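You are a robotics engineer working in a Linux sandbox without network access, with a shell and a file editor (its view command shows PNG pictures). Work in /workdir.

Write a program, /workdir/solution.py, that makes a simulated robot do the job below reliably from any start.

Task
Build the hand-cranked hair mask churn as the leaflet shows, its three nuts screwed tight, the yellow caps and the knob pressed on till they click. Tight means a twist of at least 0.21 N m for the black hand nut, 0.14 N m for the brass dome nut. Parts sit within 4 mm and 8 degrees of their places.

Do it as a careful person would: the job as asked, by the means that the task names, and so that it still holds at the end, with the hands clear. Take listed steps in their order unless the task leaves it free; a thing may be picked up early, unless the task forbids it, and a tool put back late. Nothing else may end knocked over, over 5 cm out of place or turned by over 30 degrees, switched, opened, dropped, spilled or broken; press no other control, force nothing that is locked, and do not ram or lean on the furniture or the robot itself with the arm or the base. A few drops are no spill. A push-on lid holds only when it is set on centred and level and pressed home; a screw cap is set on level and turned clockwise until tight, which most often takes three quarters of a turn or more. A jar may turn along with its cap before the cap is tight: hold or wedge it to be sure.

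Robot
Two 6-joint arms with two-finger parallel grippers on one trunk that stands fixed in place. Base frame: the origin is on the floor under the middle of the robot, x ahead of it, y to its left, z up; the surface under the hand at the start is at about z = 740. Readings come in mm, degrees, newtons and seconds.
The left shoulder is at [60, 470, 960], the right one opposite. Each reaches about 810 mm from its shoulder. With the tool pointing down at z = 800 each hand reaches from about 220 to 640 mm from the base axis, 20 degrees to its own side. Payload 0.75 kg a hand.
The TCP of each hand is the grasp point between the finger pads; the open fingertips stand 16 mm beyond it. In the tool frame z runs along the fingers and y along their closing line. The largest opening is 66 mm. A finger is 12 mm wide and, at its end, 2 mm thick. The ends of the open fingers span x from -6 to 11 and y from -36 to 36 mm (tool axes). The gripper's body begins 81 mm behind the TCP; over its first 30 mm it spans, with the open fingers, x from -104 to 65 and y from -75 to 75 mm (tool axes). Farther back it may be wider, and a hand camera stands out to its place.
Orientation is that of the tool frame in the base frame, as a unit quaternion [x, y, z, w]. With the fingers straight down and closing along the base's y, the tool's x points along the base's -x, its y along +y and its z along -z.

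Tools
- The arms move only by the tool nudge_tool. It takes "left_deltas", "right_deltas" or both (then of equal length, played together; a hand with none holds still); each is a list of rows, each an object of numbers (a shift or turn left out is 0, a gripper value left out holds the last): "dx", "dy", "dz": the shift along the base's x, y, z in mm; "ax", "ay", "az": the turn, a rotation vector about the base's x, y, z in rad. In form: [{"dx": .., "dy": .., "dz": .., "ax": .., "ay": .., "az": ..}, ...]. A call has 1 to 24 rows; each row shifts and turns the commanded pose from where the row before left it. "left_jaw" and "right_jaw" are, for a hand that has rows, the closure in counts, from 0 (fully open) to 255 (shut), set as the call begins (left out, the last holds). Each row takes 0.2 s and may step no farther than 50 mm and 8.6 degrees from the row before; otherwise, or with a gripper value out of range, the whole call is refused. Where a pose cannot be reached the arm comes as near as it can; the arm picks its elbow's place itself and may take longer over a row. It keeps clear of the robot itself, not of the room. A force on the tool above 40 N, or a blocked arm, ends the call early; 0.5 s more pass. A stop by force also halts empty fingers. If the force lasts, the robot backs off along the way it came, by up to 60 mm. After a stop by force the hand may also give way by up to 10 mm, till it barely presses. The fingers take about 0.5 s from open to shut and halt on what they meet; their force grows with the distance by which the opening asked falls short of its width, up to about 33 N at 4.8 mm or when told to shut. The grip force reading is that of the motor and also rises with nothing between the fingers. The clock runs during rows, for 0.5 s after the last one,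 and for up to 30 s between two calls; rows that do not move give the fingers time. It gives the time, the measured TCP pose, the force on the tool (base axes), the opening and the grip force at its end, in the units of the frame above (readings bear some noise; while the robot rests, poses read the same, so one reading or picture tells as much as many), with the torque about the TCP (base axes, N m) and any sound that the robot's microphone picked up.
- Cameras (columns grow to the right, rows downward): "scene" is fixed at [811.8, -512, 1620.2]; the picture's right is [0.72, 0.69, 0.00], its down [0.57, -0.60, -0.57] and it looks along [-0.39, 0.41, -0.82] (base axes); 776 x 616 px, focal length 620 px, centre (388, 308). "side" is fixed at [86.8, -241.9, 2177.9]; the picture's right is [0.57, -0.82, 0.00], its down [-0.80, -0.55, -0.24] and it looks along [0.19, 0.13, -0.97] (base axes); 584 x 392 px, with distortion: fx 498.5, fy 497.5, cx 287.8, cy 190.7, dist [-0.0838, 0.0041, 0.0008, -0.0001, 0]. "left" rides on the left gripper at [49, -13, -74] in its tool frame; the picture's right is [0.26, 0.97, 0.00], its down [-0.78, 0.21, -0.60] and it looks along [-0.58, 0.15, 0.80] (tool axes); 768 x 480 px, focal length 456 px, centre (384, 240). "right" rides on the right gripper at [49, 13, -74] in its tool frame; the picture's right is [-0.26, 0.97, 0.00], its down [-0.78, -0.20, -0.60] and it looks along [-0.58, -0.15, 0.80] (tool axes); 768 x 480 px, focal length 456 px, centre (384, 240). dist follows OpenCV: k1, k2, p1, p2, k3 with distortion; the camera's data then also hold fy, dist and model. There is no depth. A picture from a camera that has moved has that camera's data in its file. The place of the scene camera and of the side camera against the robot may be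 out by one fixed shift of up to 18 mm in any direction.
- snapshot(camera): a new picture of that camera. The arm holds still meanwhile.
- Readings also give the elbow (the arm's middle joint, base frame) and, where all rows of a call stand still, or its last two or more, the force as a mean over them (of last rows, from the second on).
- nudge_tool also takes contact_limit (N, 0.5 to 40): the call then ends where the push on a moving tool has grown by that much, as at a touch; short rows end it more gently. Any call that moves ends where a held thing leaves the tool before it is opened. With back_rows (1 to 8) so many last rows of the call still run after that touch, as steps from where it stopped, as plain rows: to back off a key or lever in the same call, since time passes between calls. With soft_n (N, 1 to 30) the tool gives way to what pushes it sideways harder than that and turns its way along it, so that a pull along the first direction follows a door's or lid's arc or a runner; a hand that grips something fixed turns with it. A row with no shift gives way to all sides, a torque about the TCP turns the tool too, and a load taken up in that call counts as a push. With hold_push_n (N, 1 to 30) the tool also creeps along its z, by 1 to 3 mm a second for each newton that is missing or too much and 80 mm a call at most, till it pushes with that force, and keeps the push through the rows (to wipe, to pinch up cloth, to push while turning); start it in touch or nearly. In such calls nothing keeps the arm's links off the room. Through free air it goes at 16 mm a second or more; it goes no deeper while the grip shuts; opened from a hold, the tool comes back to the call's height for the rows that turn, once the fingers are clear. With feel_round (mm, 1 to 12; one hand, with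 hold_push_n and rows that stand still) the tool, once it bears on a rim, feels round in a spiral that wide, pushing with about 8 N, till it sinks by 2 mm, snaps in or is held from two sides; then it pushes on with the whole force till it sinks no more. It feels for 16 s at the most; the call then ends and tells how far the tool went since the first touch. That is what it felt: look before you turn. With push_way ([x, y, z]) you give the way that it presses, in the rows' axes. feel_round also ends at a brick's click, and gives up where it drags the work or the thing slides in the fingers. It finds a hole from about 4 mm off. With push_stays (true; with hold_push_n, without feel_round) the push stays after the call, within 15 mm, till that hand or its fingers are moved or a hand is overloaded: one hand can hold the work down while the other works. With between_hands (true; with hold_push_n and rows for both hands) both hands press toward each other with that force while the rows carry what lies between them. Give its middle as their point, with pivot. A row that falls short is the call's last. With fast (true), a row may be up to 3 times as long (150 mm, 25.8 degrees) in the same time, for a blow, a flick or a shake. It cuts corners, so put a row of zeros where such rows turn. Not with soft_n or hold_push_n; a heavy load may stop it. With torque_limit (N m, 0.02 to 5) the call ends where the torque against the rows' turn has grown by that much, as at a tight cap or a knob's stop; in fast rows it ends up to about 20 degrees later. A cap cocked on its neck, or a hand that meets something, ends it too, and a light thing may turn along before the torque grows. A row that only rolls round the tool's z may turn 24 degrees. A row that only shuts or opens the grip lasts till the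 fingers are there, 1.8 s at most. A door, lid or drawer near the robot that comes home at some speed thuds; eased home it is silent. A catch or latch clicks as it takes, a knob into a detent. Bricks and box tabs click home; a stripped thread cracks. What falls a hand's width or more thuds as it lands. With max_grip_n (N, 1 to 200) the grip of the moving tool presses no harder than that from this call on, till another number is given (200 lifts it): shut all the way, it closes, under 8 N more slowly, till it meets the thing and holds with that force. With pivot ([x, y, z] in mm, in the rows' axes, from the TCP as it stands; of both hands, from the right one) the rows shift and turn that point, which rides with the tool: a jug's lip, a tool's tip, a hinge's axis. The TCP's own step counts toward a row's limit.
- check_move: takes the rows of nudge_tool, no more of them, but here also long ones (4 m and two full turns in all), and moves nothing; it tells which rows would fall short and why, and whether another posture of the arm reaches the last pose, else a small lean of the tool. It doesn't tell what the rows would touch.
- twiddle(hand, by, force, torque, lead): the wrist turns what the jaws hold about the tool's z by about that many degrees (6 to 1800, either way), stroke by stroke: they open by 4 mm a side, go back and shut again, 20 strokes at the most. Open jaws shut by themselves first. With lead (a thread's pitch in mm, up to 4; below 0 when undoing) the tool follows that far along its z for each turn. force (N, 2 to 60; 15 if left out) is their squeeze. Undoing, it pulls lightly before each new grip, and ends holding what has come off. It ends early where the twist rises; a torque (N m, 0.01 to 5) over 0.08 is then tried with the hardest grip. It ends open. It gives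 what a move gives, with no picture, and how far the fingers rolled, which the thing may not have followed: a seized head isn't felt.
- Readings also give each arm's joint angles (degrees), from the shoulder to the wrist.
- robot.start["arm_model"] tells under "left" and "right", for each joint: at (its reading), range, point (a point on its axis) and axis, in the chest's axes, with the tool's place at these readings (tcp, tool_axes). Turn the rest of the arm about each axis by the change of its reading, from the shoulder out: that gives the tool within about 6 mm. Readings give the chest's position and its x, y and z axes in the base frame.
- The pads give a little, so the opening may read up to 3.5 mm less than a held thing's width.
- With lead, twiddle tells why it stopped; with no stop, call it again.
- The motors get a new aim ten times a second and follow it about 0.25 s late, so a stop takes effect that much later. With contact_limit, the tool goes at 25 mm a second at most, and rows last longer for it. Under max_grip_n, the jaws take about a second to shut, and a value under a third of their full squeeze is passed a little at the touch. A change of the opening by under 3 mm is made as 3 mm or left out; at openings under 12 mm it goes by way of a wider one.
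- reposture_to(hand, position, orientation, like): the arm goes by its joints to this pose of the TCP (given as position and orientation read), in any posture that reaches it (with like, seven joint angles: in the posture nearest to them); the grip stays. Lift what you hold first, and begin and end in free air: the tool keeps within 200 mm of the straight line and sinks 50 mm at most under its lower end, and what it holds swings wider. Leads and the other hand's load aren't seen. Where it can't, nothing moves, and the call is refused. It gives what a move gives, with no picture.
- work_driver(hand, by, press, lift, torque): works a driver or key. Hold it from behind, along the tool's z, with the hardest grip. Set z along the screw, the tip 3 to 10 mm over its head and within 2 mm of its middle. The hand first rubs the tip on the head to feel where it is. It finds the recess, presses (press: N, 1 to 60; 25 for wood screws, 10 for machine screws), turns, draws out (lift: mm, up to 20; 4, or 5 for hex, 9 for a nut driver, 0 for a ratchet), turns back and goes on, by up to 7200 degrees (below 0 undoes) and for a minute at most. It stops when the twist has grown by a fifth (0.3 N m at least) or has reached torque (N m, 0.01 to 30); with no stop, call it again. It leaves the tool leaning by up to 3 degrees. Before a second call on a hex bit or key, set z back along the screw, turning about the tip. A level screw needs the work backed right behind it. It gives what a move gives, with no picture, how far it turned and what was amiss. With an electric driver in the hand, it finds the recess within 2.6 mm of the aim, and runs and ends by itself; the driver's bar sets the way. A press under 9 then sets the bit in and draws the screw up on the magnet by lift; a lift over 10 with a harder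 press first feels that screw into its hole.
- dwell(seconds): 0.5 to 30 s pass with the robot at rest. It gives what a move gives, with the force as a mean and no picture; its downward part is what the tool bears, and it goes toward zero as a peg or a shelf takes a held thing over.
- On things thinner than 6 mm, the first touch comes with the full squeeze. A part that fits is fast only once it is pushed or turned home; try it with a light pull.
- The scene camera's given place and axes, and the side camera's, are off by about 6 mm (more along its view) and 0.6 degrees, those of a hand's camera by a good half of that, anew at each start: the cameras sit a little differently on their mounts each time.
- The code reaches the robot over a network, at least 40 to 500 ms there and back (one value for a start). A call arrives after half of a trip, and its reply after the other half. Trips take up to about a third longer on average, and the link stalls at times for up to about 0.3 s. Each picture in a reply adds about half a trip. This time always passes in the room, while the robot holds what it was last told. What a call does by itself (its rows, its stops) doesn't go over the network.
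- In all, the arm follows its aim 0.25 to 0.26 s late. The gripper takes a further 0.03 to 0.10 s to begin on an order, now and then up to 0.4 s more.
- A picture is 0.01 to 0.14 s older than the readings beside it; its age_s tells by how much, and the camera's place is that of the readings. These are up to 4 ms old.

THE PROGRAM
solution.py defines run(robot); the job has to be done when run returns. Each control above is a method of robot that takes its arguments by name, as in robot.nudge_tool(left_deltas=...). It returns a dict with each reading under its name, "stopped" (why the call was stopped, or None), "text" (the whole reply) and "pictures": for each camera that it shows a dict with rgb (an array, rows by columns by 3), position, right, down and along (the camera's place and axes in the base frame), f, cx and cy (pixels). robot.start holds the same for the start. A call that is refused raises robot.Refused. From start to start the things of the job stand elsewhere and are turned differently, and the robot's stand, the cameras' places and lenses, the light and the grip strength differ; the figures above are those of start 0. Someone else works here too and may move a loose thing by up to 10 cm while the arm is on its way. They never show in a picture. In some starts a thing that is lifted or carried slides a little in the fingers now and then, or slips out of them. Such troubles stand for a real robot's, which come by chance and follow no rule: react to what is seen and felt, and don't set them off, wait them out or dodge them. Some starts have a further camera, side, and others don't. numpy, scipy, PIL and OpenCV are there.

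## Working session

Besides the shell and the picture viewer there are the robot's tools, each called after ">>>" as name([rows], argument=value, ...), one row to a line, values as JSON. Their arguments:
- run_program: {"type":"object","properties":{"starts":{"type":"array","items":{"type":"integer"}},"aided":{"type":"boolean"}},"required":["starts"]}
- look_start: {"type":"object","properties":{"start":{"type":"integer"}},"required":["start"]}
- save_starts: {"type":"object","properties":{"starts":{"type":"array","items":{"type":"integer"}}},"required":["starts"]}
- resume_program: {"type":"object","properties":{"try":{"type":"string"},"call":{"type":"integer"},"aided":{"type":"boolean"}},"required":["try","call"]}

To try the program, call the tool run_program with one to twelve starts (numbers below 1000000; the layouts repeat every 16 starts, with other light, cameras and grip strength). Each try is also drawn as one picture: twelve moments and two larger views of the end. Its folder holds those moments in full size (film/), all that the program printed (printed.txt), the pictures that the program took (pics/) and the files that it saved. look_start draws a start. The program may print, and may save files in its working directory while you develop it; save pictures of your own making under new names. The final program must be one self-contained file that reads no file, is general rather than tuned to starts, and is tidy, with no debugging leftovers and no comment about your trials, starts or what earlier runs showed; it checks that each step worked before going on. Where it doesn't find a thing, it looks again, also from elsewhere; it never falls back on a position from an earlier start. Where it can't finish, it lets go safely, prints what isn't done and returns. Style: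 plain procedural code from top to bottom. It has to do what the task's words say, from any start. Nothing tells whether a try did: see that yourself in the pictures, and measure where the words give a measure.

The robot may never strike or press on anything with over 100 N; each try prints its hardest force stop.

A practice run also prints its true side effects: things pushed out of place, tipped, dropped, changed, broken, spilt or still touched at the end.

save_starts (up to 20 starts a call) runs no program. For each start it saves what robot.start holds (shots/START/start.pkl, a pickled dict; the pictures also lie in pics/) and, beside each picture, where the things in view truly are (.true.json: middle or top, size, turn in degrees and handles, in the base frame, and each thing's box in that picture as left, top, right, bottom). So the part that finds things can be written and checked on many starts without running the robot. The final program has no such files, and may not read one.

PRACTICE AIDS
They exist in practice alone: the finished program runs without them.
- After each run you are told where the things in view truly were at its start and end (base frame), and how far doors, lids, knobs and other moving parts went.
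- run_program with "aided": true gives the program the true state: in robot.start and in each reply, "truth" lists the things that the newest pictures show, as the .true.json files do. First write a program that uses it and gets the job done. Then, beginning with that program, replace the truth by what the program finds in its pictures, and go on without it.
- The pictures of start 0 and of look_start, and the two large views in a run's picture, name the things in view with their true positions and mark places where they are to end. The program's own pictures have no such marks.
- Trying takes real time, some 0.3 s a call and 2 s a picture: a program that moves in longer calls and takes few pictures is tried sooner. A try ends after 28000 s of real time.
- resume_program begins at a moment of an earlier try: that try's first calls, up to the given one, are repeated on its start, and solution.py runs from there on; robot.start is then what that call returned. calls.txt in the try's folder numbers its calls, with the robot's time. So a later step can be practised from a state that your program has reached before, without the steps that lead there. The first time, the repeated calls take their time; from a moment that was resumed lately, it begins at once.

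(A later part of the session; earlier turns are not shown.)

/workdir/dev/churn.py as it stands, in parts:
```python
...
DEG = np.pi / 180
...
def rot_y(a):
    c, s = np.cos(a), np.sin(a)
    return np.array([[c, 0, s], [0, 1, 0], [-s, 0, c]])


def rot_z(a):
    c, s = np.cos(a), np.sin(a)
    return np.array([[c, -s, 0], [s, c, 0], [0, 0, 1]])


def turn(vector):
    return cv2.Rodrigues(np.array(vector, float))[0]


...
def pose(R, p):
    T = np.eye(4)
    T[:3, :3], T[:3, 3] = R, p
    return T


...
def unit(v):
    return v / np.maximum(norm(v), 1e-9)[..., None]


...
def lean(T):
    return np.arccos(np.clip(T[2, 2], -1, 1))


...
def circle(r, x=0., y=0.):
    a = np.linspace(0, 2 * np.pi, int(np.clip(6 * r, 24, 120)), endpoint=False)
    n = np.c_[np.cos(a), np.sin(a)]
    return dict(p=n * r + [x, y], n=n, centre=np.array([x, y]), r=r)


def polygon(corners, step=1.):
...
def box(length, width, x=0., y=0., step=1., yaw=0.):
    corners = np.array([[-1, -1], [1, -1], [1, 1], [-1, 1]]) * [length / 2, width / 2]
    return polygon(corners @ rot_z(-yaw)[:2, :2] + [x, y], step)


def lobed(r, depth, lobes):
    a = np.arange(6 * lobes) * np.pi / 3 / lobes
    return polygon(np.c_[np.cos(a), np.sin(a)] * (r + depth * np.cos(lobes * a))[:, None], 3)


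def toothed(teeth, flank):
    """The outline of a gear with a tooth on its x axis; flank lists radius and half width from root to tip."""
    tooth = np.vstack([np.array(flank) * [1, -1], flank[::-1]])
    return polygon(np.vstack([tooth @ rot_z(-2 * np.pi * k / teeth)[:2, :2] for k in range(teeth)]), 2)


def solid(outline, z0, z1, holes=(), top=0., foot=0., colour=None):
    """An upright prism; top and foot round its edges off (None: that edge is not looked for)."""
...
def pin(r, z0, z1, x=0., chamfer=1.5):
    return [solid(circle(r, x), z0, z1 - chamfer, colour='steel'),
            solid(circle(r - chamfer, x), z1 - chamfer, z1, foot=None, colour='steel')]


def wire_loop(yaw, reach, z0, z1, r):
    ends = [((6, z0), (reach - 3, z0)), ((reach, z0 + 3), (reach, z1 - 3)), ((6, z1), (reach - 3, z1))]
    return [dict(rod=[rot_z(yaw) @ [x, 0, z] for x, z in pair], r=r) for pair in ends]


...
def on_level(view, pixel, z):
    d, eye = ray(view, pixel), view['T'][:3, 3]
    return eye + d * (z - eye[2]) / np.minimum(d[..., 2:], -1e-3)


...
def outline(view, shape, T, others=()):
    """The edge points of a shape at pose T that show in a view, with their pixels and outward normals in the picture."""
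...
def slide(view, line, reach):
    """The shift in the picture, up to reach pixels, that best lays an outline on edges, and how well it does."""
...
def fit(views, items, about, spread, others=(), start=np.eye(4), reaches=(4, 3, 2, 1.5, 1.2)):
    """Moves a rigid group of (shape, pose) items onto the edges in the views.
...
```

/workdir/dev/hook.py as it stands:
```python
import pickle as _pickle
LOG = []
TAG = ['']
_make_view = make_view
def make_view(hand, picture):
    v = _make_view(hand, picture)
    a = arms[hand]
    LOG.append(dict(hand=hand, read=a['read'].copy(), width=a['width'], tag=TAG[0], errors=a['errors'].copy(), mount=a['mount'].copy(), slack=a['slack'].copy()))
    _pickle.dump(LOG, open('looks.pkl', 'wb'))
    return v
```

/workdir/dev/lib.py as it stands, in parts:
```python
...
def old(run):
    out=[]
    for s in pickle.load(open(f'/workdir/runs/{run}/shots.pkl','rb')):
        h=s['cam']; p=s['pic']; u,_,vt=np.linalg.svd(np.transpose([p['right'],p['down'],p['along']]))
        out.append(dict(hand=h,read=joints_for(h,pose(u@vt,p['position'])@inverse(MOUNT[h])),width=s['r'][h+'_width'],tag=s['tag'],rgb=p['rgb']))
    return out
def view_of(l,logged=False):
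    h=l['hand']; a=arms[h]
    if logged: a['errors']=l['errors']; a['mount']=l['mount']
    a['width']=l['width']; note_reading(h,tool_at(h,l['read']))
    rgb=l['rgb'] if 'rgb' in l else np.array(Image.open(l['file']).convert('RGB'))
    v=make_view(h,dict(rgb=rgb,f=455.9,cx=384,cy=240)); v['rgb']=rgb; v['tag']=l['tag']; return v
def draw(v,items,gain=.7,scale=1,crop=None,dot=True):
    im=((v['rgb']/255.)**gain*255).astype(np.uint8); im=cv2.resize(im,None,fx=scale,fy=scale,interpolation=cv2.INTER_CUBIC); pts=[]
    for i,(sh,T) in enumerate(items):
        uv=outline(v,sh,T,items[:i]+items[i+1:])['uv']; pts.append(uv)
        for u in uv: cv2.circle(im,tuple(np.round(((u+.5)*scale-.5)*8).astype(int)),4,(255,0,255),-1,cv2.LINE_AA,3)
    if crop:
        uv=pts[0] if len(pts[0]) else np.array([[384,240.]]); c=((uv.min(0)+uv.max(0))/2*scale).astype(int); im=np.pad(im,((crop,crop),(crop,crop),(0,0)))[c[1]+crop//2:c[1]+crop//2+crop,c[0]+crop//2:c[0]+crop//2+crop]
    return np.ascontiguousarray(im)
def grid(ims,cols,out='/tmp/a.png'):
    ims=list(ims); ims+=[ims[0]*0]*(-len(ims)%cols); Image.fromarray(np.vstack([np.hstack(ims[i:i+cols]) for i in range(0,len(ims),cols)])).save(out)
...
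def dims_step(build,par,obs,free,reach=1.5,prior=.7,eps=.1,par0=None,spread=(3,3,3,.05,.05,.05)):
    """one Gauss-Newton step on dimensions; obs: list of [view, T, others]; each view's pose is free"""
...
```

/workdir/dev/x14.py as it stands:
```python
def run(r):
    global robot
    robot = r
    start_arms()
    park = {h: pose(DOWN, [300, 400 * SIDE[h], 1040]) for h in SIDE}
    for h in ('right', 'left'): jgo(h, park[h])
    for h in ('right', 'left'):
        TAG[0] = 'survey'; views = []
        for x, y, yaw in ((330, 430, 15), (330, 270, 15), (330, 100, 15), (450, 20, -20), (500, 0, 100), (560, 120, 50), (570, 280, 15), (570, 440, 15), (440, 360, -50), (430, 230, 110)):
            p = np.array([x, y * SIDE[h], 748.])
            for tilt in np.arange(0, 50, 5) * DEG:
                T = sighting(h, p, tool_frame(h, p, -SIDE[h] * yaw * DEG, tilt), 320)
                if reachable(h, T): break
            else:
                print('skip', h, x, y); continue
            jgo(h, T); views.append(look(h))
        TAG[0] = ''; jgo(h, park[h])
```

View /tmp/a.png

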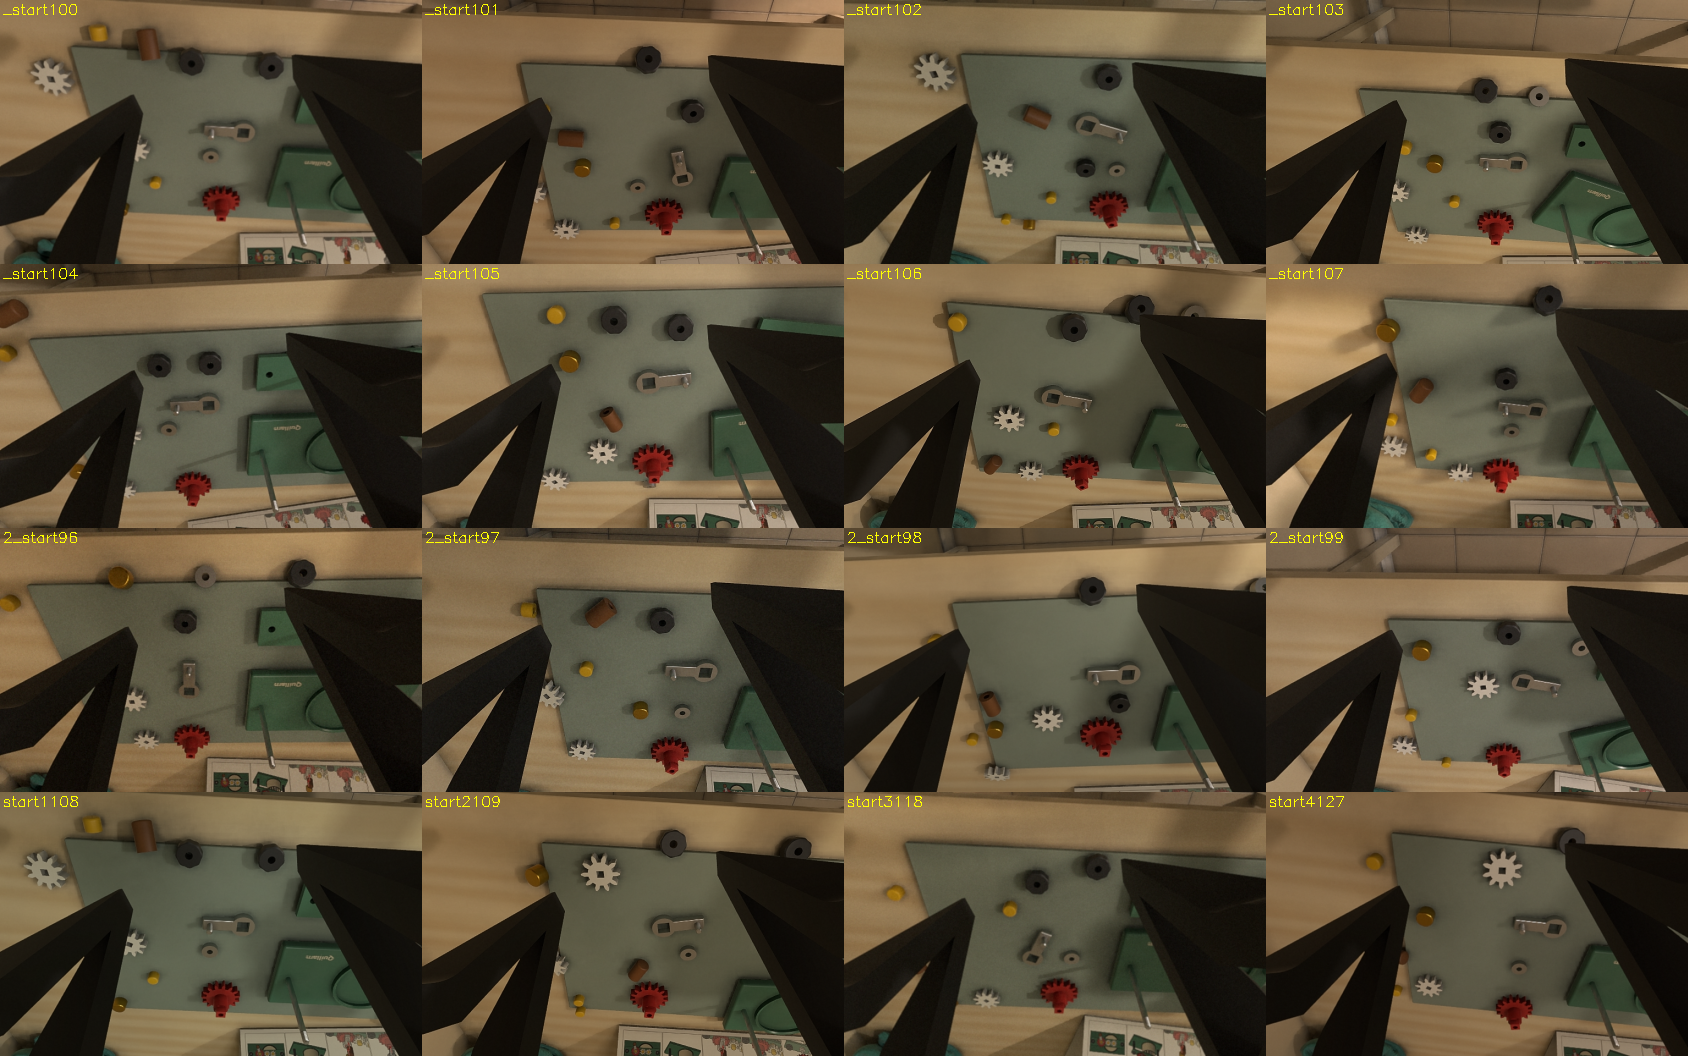

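```bash
cd /workdir
cat > dev/d_small.py <<'E'
from lib import *
def nut(p): return [solid(circle(p['rb']),0,p['hb'],[circle(p['ri'])]),solid(lobed(p['r'],p['d'],8),p['hb'],p['h1'],[circle(p['ri'])],top=p['f']),solid(circle(p['rt']),p['h1'],p['h'],[circle(p['ri'])],foot=None)]
def collar(p): return [solid(circle(p['r']),0,p['h'],[circle(p['ri'])])]
def bush(p): return [solid(circle(p['rb']),0,p['hb'],[circle(p['ri'])]),solid(circle(p['r']),p['hb'],p['h'],[circle(p['ri'])])]
def cyl(p): return [solid(circle(p['r']),0,p['h'],top=p['f'],foot=p['g'])]
def knob(p): return [solid(circle(p['r']),0,p['h']-p['f'],[circle(p['ri'])],top=None),solid(circle(p['r']),p['h']-2*p['f'],p['h'],top=p['f'],foot=None)]
def gear(p): return [solid(toothed(10,[(p['r0'],p['w0']),(p['r1'],p['w1']),(p['r2'],p['w2'])]),0,p['h'],[box(p['s'],p['s'],yaw=p['a']/10)])]
def big(p): return [solid(toothed(15,[(p['r0'],p['w0']),(p['r1'],p['w1']),(p['r2'],p['w2'])]),0,p['h']),solid(circle(p['rh']),p['h'],p['hh']),solid(box(p['s'],p['s'],yaw=p['a']/10),p['hh'],p['H'],[circle(p['ri'])])]
def crank(p): return [solid(circle(p['r']),0,p['h'],[box(p['s'],p['s'],yaw=p['a']/10)]),solid(box(p['L']-13,p['W'],(p['L']+13)/2),0,p['h2'],top=p['f'])]+pin(p['rp'],p['h2'],p['H'],p['x'])
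def sleeve(p): return [solid(circle(p['r']),0,p['h'],[circle(p['ri'])])]
def bar(p):
    a=np.linspace(-1,1,5)*np.arcsin(p['W']/2/p['R']); arc=np.c_[np.cos(a),np.sin(a)]*p['R']
    return [solid(polygon(np.vstack([arc,-arc]),1.5),0,p['h'])]+pin(p['rp'],p['h'],p['H'],p['x'])+pin(p['rp'],p['h'],p['H'],-p['x'])
def paddle(p): return [solid(circle(p['r']),0,p['h']),solid(box(p['s'],p['s'],yaw=p['a']/10),p['h'],p['h2'])]+pin(p['rp'],p['h2'],p['H'],0,1)+[w for k in range(4) for w in wire_loop(k*np.pi/2,p['R'],p['z0'],p['z1'],p['w'])]
def pot(p): return [solid(circle(p['r']),0,p['h'],[circle(p['ri'])],top=p['f'],foot=p['g'])]
P=dict(nut=dict(rb=8,hb=4,ri=3.8,r=14,d=.6,h1=15,f=.8,rt=12.5,h=16),collar=dict(r=12,h=8,ri=4.4),bush=dict(rb=9,hb=7,ri=6.3,r=14,h=15),cap=dict(r=9,h=14,f=2.5,g=.5),dome=dict(r=12,h=18,f=3,g=.5),
 knob=dict(r=11,h=30,ri=4,f=3),gear=dict(r0=15,w0=2.3,r1=20,w1=2.6,r2=23.5,w2=.9,h=12,s=9,a=0),big=dict(r0=25,w0=2.3,r1=30,w1=2.6,r2=33.5,w2=.9,h=12,rh=11,hh=34,s=15,a=0,H=44,ri=4.4),
 crank=dict(r=15.5,h=10,s=16,a=0,L=54.5,W=18,h2=10,f=1,rp=4,H=26,x=45),sleeve=dict(r=10,h=82,ri=4.4),bar=dict(R=49.5,W=24,h=10,rp=3,H=40,x=20),paddle=dict(r=6,h=84,s=8.4,a=0,h2=96,rp=3.5,H=103,R=17,z0=5,z1=45,w=1.6),pot=dict(r=54,h=70,ri=51,f=1,g=2))
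B=dict(nut=nut,collar=collar,bush=bush,cap=cyl,dome=cyl,knob=knob,gear=gear,big=big,crank=crank,sleeve=sleeve,bar=bar,paddle=paddle,pot=pot)
FIX=dict(nut='r',collar='r',bush='r',cap='r',dome='r',knob='r',gear='r2',big='r2',crank='L',sleeve='h',bar='R',paddle='H',pot='r')
def init(v,sh,pix,Rs,mid,zc,reach=30):
    out=[]
    for R in Rs:
        c=on_level(v,np.array(pix,float),zc); T=pose(R,c-R@mid); L=outline(v,sh,T)
        if len(L['uv'])<15: continue
        d,sc=slide(v,L,reach); c=on_level(v,np.array(pix)+d,zc); out.append((sc,pose(R,c-R@mid),c))
    out.sort(key=lambda o:-o[0]); res=[]
    for sc,T,c in out[:8]:
        m,q,n,_=fit([v],[(sh,T)],c,[6,6,6,.15,.15,.15],reaches=(10,8,6,4,3,2,2,1.5)); res.append((q,m@T))
    return max(res,key=lambda r:r[0])
Y=lambda n,per=360:[rot_z(a*DEG*per/n) for a in range(n)]
TILT=lambda ts,per=360,n=1:[turn([np.cos(a)*t*DEG,np.sin(a)*t*DEG,0])@R for t in ts for a in np.arange(12 if t<80 else 24)*2*np.pi/(12 if t<80 else 24) for R in Y(n,per)]
if __name__=='__main__':
    A=old('005_start0'); S=old('007_start16')
    def pa(i,x,y): return (A[i],(x%300+234,y%300+30))
    def ps(i,x,y): return (S[i],((x%384)*2,(y%240)*2))
    J=dict(nut=([pa(2,733,97),pa(3,1050,62),ps(4,180,307)],Y(4,45)+TILT([20,35],45,3),[0,0,9],757),
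      collar=([pa(4,1335,110),pa(5,1645,82),ps(7,1372,342)],TILT([28]),[0,0,4],749),
      bush=([pa(24,148,118),pa(25,440,118),pa(26,747,103),pa(27,1046,100),ps(9,582,530)],Y(1)+TILT([33]),[0,0,9],755),
      cap=([pa(8,744,388),pa(9,1061,380),pa(10,1356,392),pa(11,1650,392),ps(5,459,302),ps(6,961,311)],Y(1),[0,0,7],747),
      dome=([pa(6,136,395),pa(7,452,387),ps(7,1333,302)],TILT([15,30]),[0,0,9],754),
      knob=([pa(12,170,697),pa(13,437,705),ps(5,563,321)],TILT([90]),[0,0,15],759),
      gear=([pa(14,749,697),pa(15,1043,688),ps(8,190,550)],Y(30,180),[0,0,6],754),
      big=([pa(16,1347,650),pa(17,1643,648),ps(3,1345,62)],Y(90),[0,0,10],758),
      crank=([pa(18,190,1030),pa(19,380,1000),ps(2,908,63)],Y(72),[0,0,6],754),
      sleeve=([pa(28,1353,115),pa(29,1637,133)],Y(1),[0,0,82],830),
      bar=([pa(34,1355,380),pa(35,1645,375),ps(14,1077,790)],Y(36,180),[0,0,10],750),
      paddle=([pa(32,707,470),pa(33,990,350)],[R@rot_z(a*DEG) for R in [turn([np.cos(a)*np.pi/2,np.sin(a)*np.pi/2,0])@rot_z(a) for a in np.arange(72)*5*DEG] for a in (45,)],[0,0,28],753))
    ims=[]; out={}
    for k in (sys.argv[1:] or J):
        shots,Rs,mid,zc=J[k]; ob=[]
        for l,pix in shots:
            v=view_of(l); q,T=init(v,B[k](P[k]),pix,Rs,np.array(mid,float),zc); ob.append([v,T])
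        p0=dict(P[k])
        for it in range(10): q,sd=dims_step(B[k],P[k],ob,[a for a in P[k] if a!=FIX[k]],reach=3.5 if it<4 else 2.5 if it<7 else 1.5,prior=1,par0=p0,spread=(5,5,5,.1,.1,.1))
        print(k,' '.join(f'{a}={b:.2f}({sd.get(a,0):.1f})' for a,b in P[k].items()),q.round(2),[round(lean(o[1])/DEG) for o in ob])
        ims+=[draw(o[0],[(B[k](P[k]),o[1])],scale=1.2,crop=260) for o in ob]; out[k]=[o[1] for o in ob]
    grid(ims,7); pickle.dump((P,out),open('/tmp/dims.pkl','wb'))
E
cd dev && OMP_NUM_THREADS=1 python3 d_small.py
```

```text
nut rb=7.97(0.2) hb=4.74(0.1) ri=4.14(0.1) r=14.00(0.0) d=0.50(0.1) h1=15.38(0.2) f=1.54(0.4) rt=12.61(0.1) h=15.52(0.2) [0.75 0.86 0.47] [32, 32, 32]
collar r=12.00(0.0) h=8.13(0.3) ri=4.42(0.1) [0.85 0.87 0.57] [25, 26, 29]
bush rb=8.84(0.2) hb=6.31(0.2) ri=6.42(0.1) r=14.00(0.0) h=14.35(0.2) [0.83 0.81 0.85 0.7  0.87] [1, 1, 33, 33, 2]
cap r=9.00(0.0) h=14.38(0.6) f=2.15(0.6) g=0.10(0.7) [0.95 0.84 0.93 0.83 0.91 0.9 ] [2, 4, 3, 6, 2, 2]
dome r=12.00(0.0) h=17.88(0.7) f=2.90(0.7) g=0.55(0.8) [0.86 0.95 0.92] [27, 27, 30]
knob r=11.00(0.0) h=30.10(0.3) ri=4.00(1.0) f=2.12(0.7) [0.79 0.85 0.82] [91, 84, 88]
gear r0=14.81(0.1) w0=2.46(0.1) r1=19.69(0.2) w1=2.69(0.1) r2=23.50(0.0) w2=0.83(0.1) h=11.92(0.2) s=8.63(0.1) a=0.02(0.2) [0.94 0.93 0.91] [2, 2, 2]
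big r0=24.87(0.1) w0=2.50(0.1) r1=29.79(0.3) w1=2.65(0.1) r2=33.50(0.0) w2=0.83(0.1) h=11.96(0.1) rh=11.92(0.1) hh=34.01(0.2) s=15.53(0.1) a=-0.09(0.1) H=43.88(0.2) ri=4.36(0.1) [0.79 0.78 0.88] [2, 2, 2]
crank r=16.02(0.1) h=9.98(0.1) s=16.69(0.1) a=0.07(0.1) L=54.50(0.0) W=17.46(0.2) h2=9.07(0.2) f=0.90(0.4) rp=4.06(0.0) H=25.75(0.2) x=44.98(0.1) [0.78 0.67 0.76] [2, 2, 2]
sleeve r=9.86(0.2) h=82.00(0.0) ri=4.42(0.1) [0.96 0.87] [0, 1]
bar R=49.50(0.0) W=23.86(0.1) h=10.85(0.2) rp=2.95(0.0) H=39.70(0.5) x=19.95(0.1) [0.8  0.79 0.82] [1, 1, 1]
paddle r=6.29(0.1) h=84.20(0.8) s=8.04(0.2) a=0.12(0.3) h2=96.00(1.0) rp=3.50(1.0) H=103.00(0.0) R=16.84(0.2) z0=5.47(0.3) z1=44.63(0.5) w=1.90(0.0) [0.6  0.66] [93, 91]
```

View /tmp/a.png

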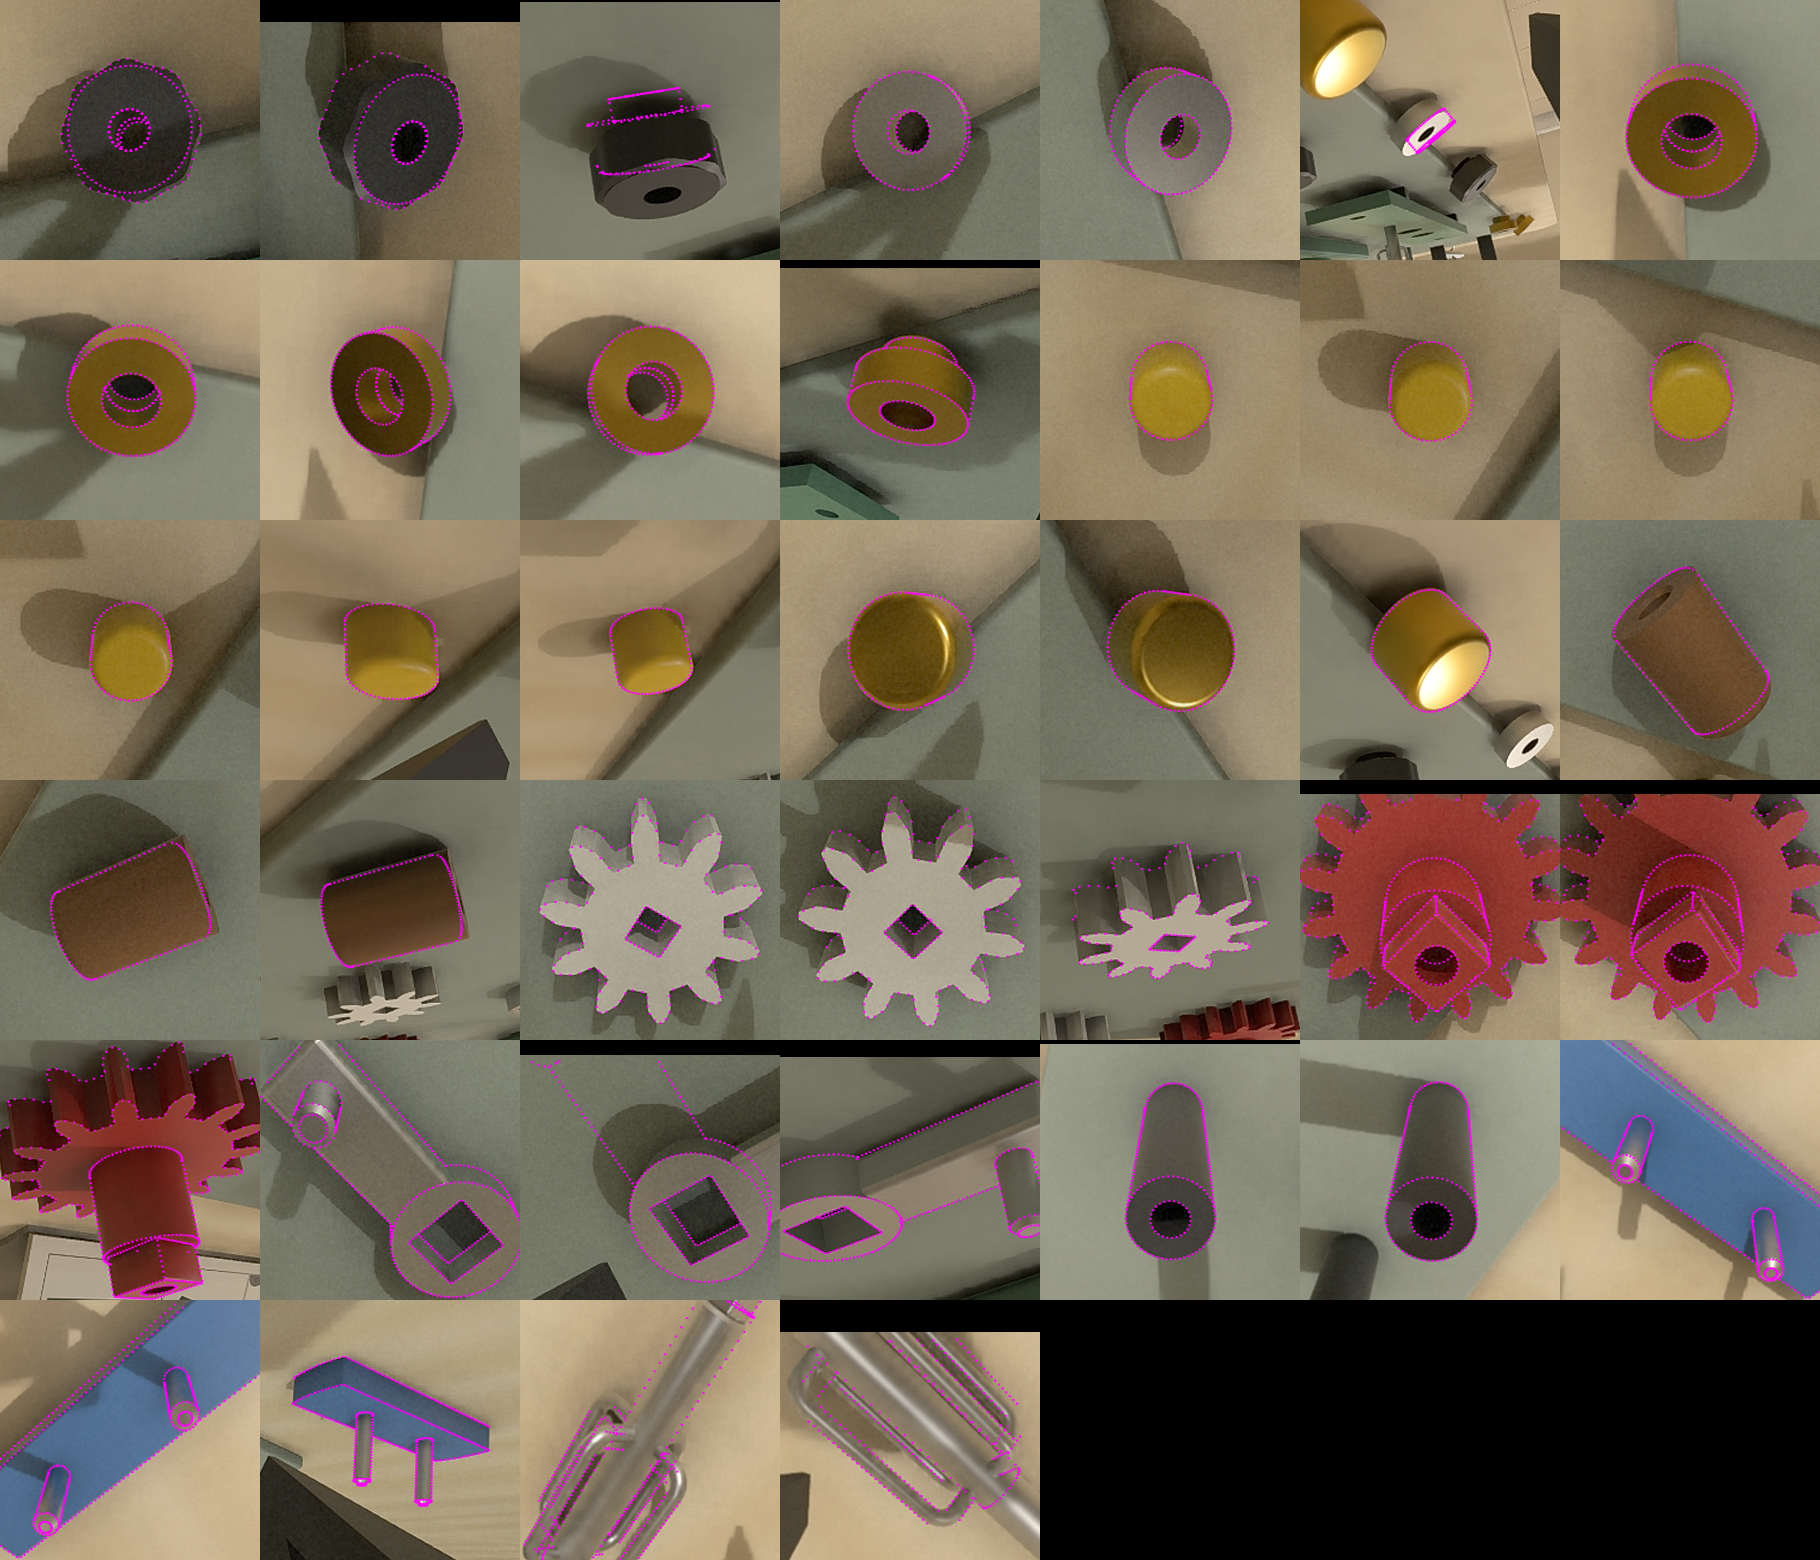

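```bash
cd /workdir/dev && cat > /tmp/d2.py <<'E'
import sys; sys.path.insert(0,'/workdir/dev')
from d_small import *
A=old('005_start0'); S=old('007_start16')
def pa(i,x,y): return (A[i],(x%300+234,y%300+30))
def ps(i,x,y): return (S[i],((x%384)*2,(y%240)*2))
def lyingR(v,p0,p1,z,rolls=(0,)):
    d=unit(on_level(v,np.array(p1,float),z)-on_level(v,np.array(p0,float),z)); a=np.arctan2(d[1],d[0])
    return [rot_z(a+e*DEG)@rot_y(np.pi/2)@rot_z(r*DEG) for e in (-3,0,3) for r in rolls]
ims=[]
def go(k,ob):
    p0=dict(P[k])
    for it in range(12): q,sd=dims_step(B[k],P[k],ob,[a for a in P[k] if a!=FIX[k]],reach=4 if it<4 else 2.5 if it<8 else 1.5,prior=1.5,par0=p0,spread=(5,5,5,.1,.1,.1))
    print(k,' '.join(f'{a}={b:.2f}({sd.get(a,0):.1f})' for a,b in P[k].items()),q.round(2),[round(lean(o[1])/DEG) for o in ob])
    ims.extend(draw(o[0],[(B[k](P[k]),o[1])],scale=1.5 if k=='paddle' else 2,crop=460) for o in ob)
def mk(k,l,pix,Rs,mid,zc,reach=30):
    v=view_of(l); return [v,init(v,B[k](P[k]),pix,Rs(v) if callable(Rs) else Rs,np.array(mid,float),zc,reach)[1]]
go('nut',[mk('nut',*pa(2,733,97),TILT([32],45,3),[0,0,9],757),mk('nut',*pa(3,1050,62),TILT([32],45,3),[0,0,9],757),mk('nut',*ps(4,180,307),Y(6,45),[0,0,9],757)])
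go('knob',[mk('knob',*pa(12,170,697),lambda v:lyingR(v,pa(12,135,655)[1],pa(12,210,750)[1],759),[0,0,15],759),mk('knob',*pa(13,437,705),lambda v:lyingR(v,pa(13,495,683)[1],pa(13,380,728)[1],759),[0,0,15],759),mk('knob',*ps(5,563,321),lambda v:lyingR(v,ps(5,590,318)[1],ps(5,535,324)[1],759),[0,0,15],759)])
FIX['paddle']='r'
go('paddle',[mk('paddle',*pa(32,668,522),lambda v:lyingR(v,pa(32,668,522)[1],pa(32,803,310)[1],753,(45,)),[0,0,0],753,10),mk('paddle',*pa(33,1160,502),lambda v:lyingR(v,pa(33,960,320)[1],pa(33,1160,502)[1],753,(45,)),[0,0,103],753,10),
  mk('paddle',*pa(30,147,431),Y(18,90),[0,0,103],851,10),mk('paddle',*pa(31,430,443),Y(18,90),[0,0,103],851,10)])
grid(ims,4)
E
OMP_NUM_THREADS=1 python3 /tmp/d2.py
```

```text
nut rb=7.57(0.3) hb=4.29(0.2) ri=4.13(0.0) r=14.00(0.0) d=0.49(0.1) h1=14.93(0.1) f=1.60(0.3) rt=12.63(0.1) h=15.02(0.1) [0.75 0.86 0.91] [32, 32, 2]
knob r=11.00(0.0) h=30.31(0.4) ri=5.22(0.2) f=2.71(0.8) [0.81 0.73 0.57] [93, 92, 84]
paddle r=6.00(0.0) h=82.89(0.5) s=7.82(0.1) a=0.06(0.2) h2=95.66(0.6) rp=3.46(0.1) H=104.25(0.7) R=16.51(0.1) z0=5.38(0.3) z1=44.39(0.4) w=1.83(0.0) [0.55 0.59 0.59 0.66] [97, 95, 0, 1]
```

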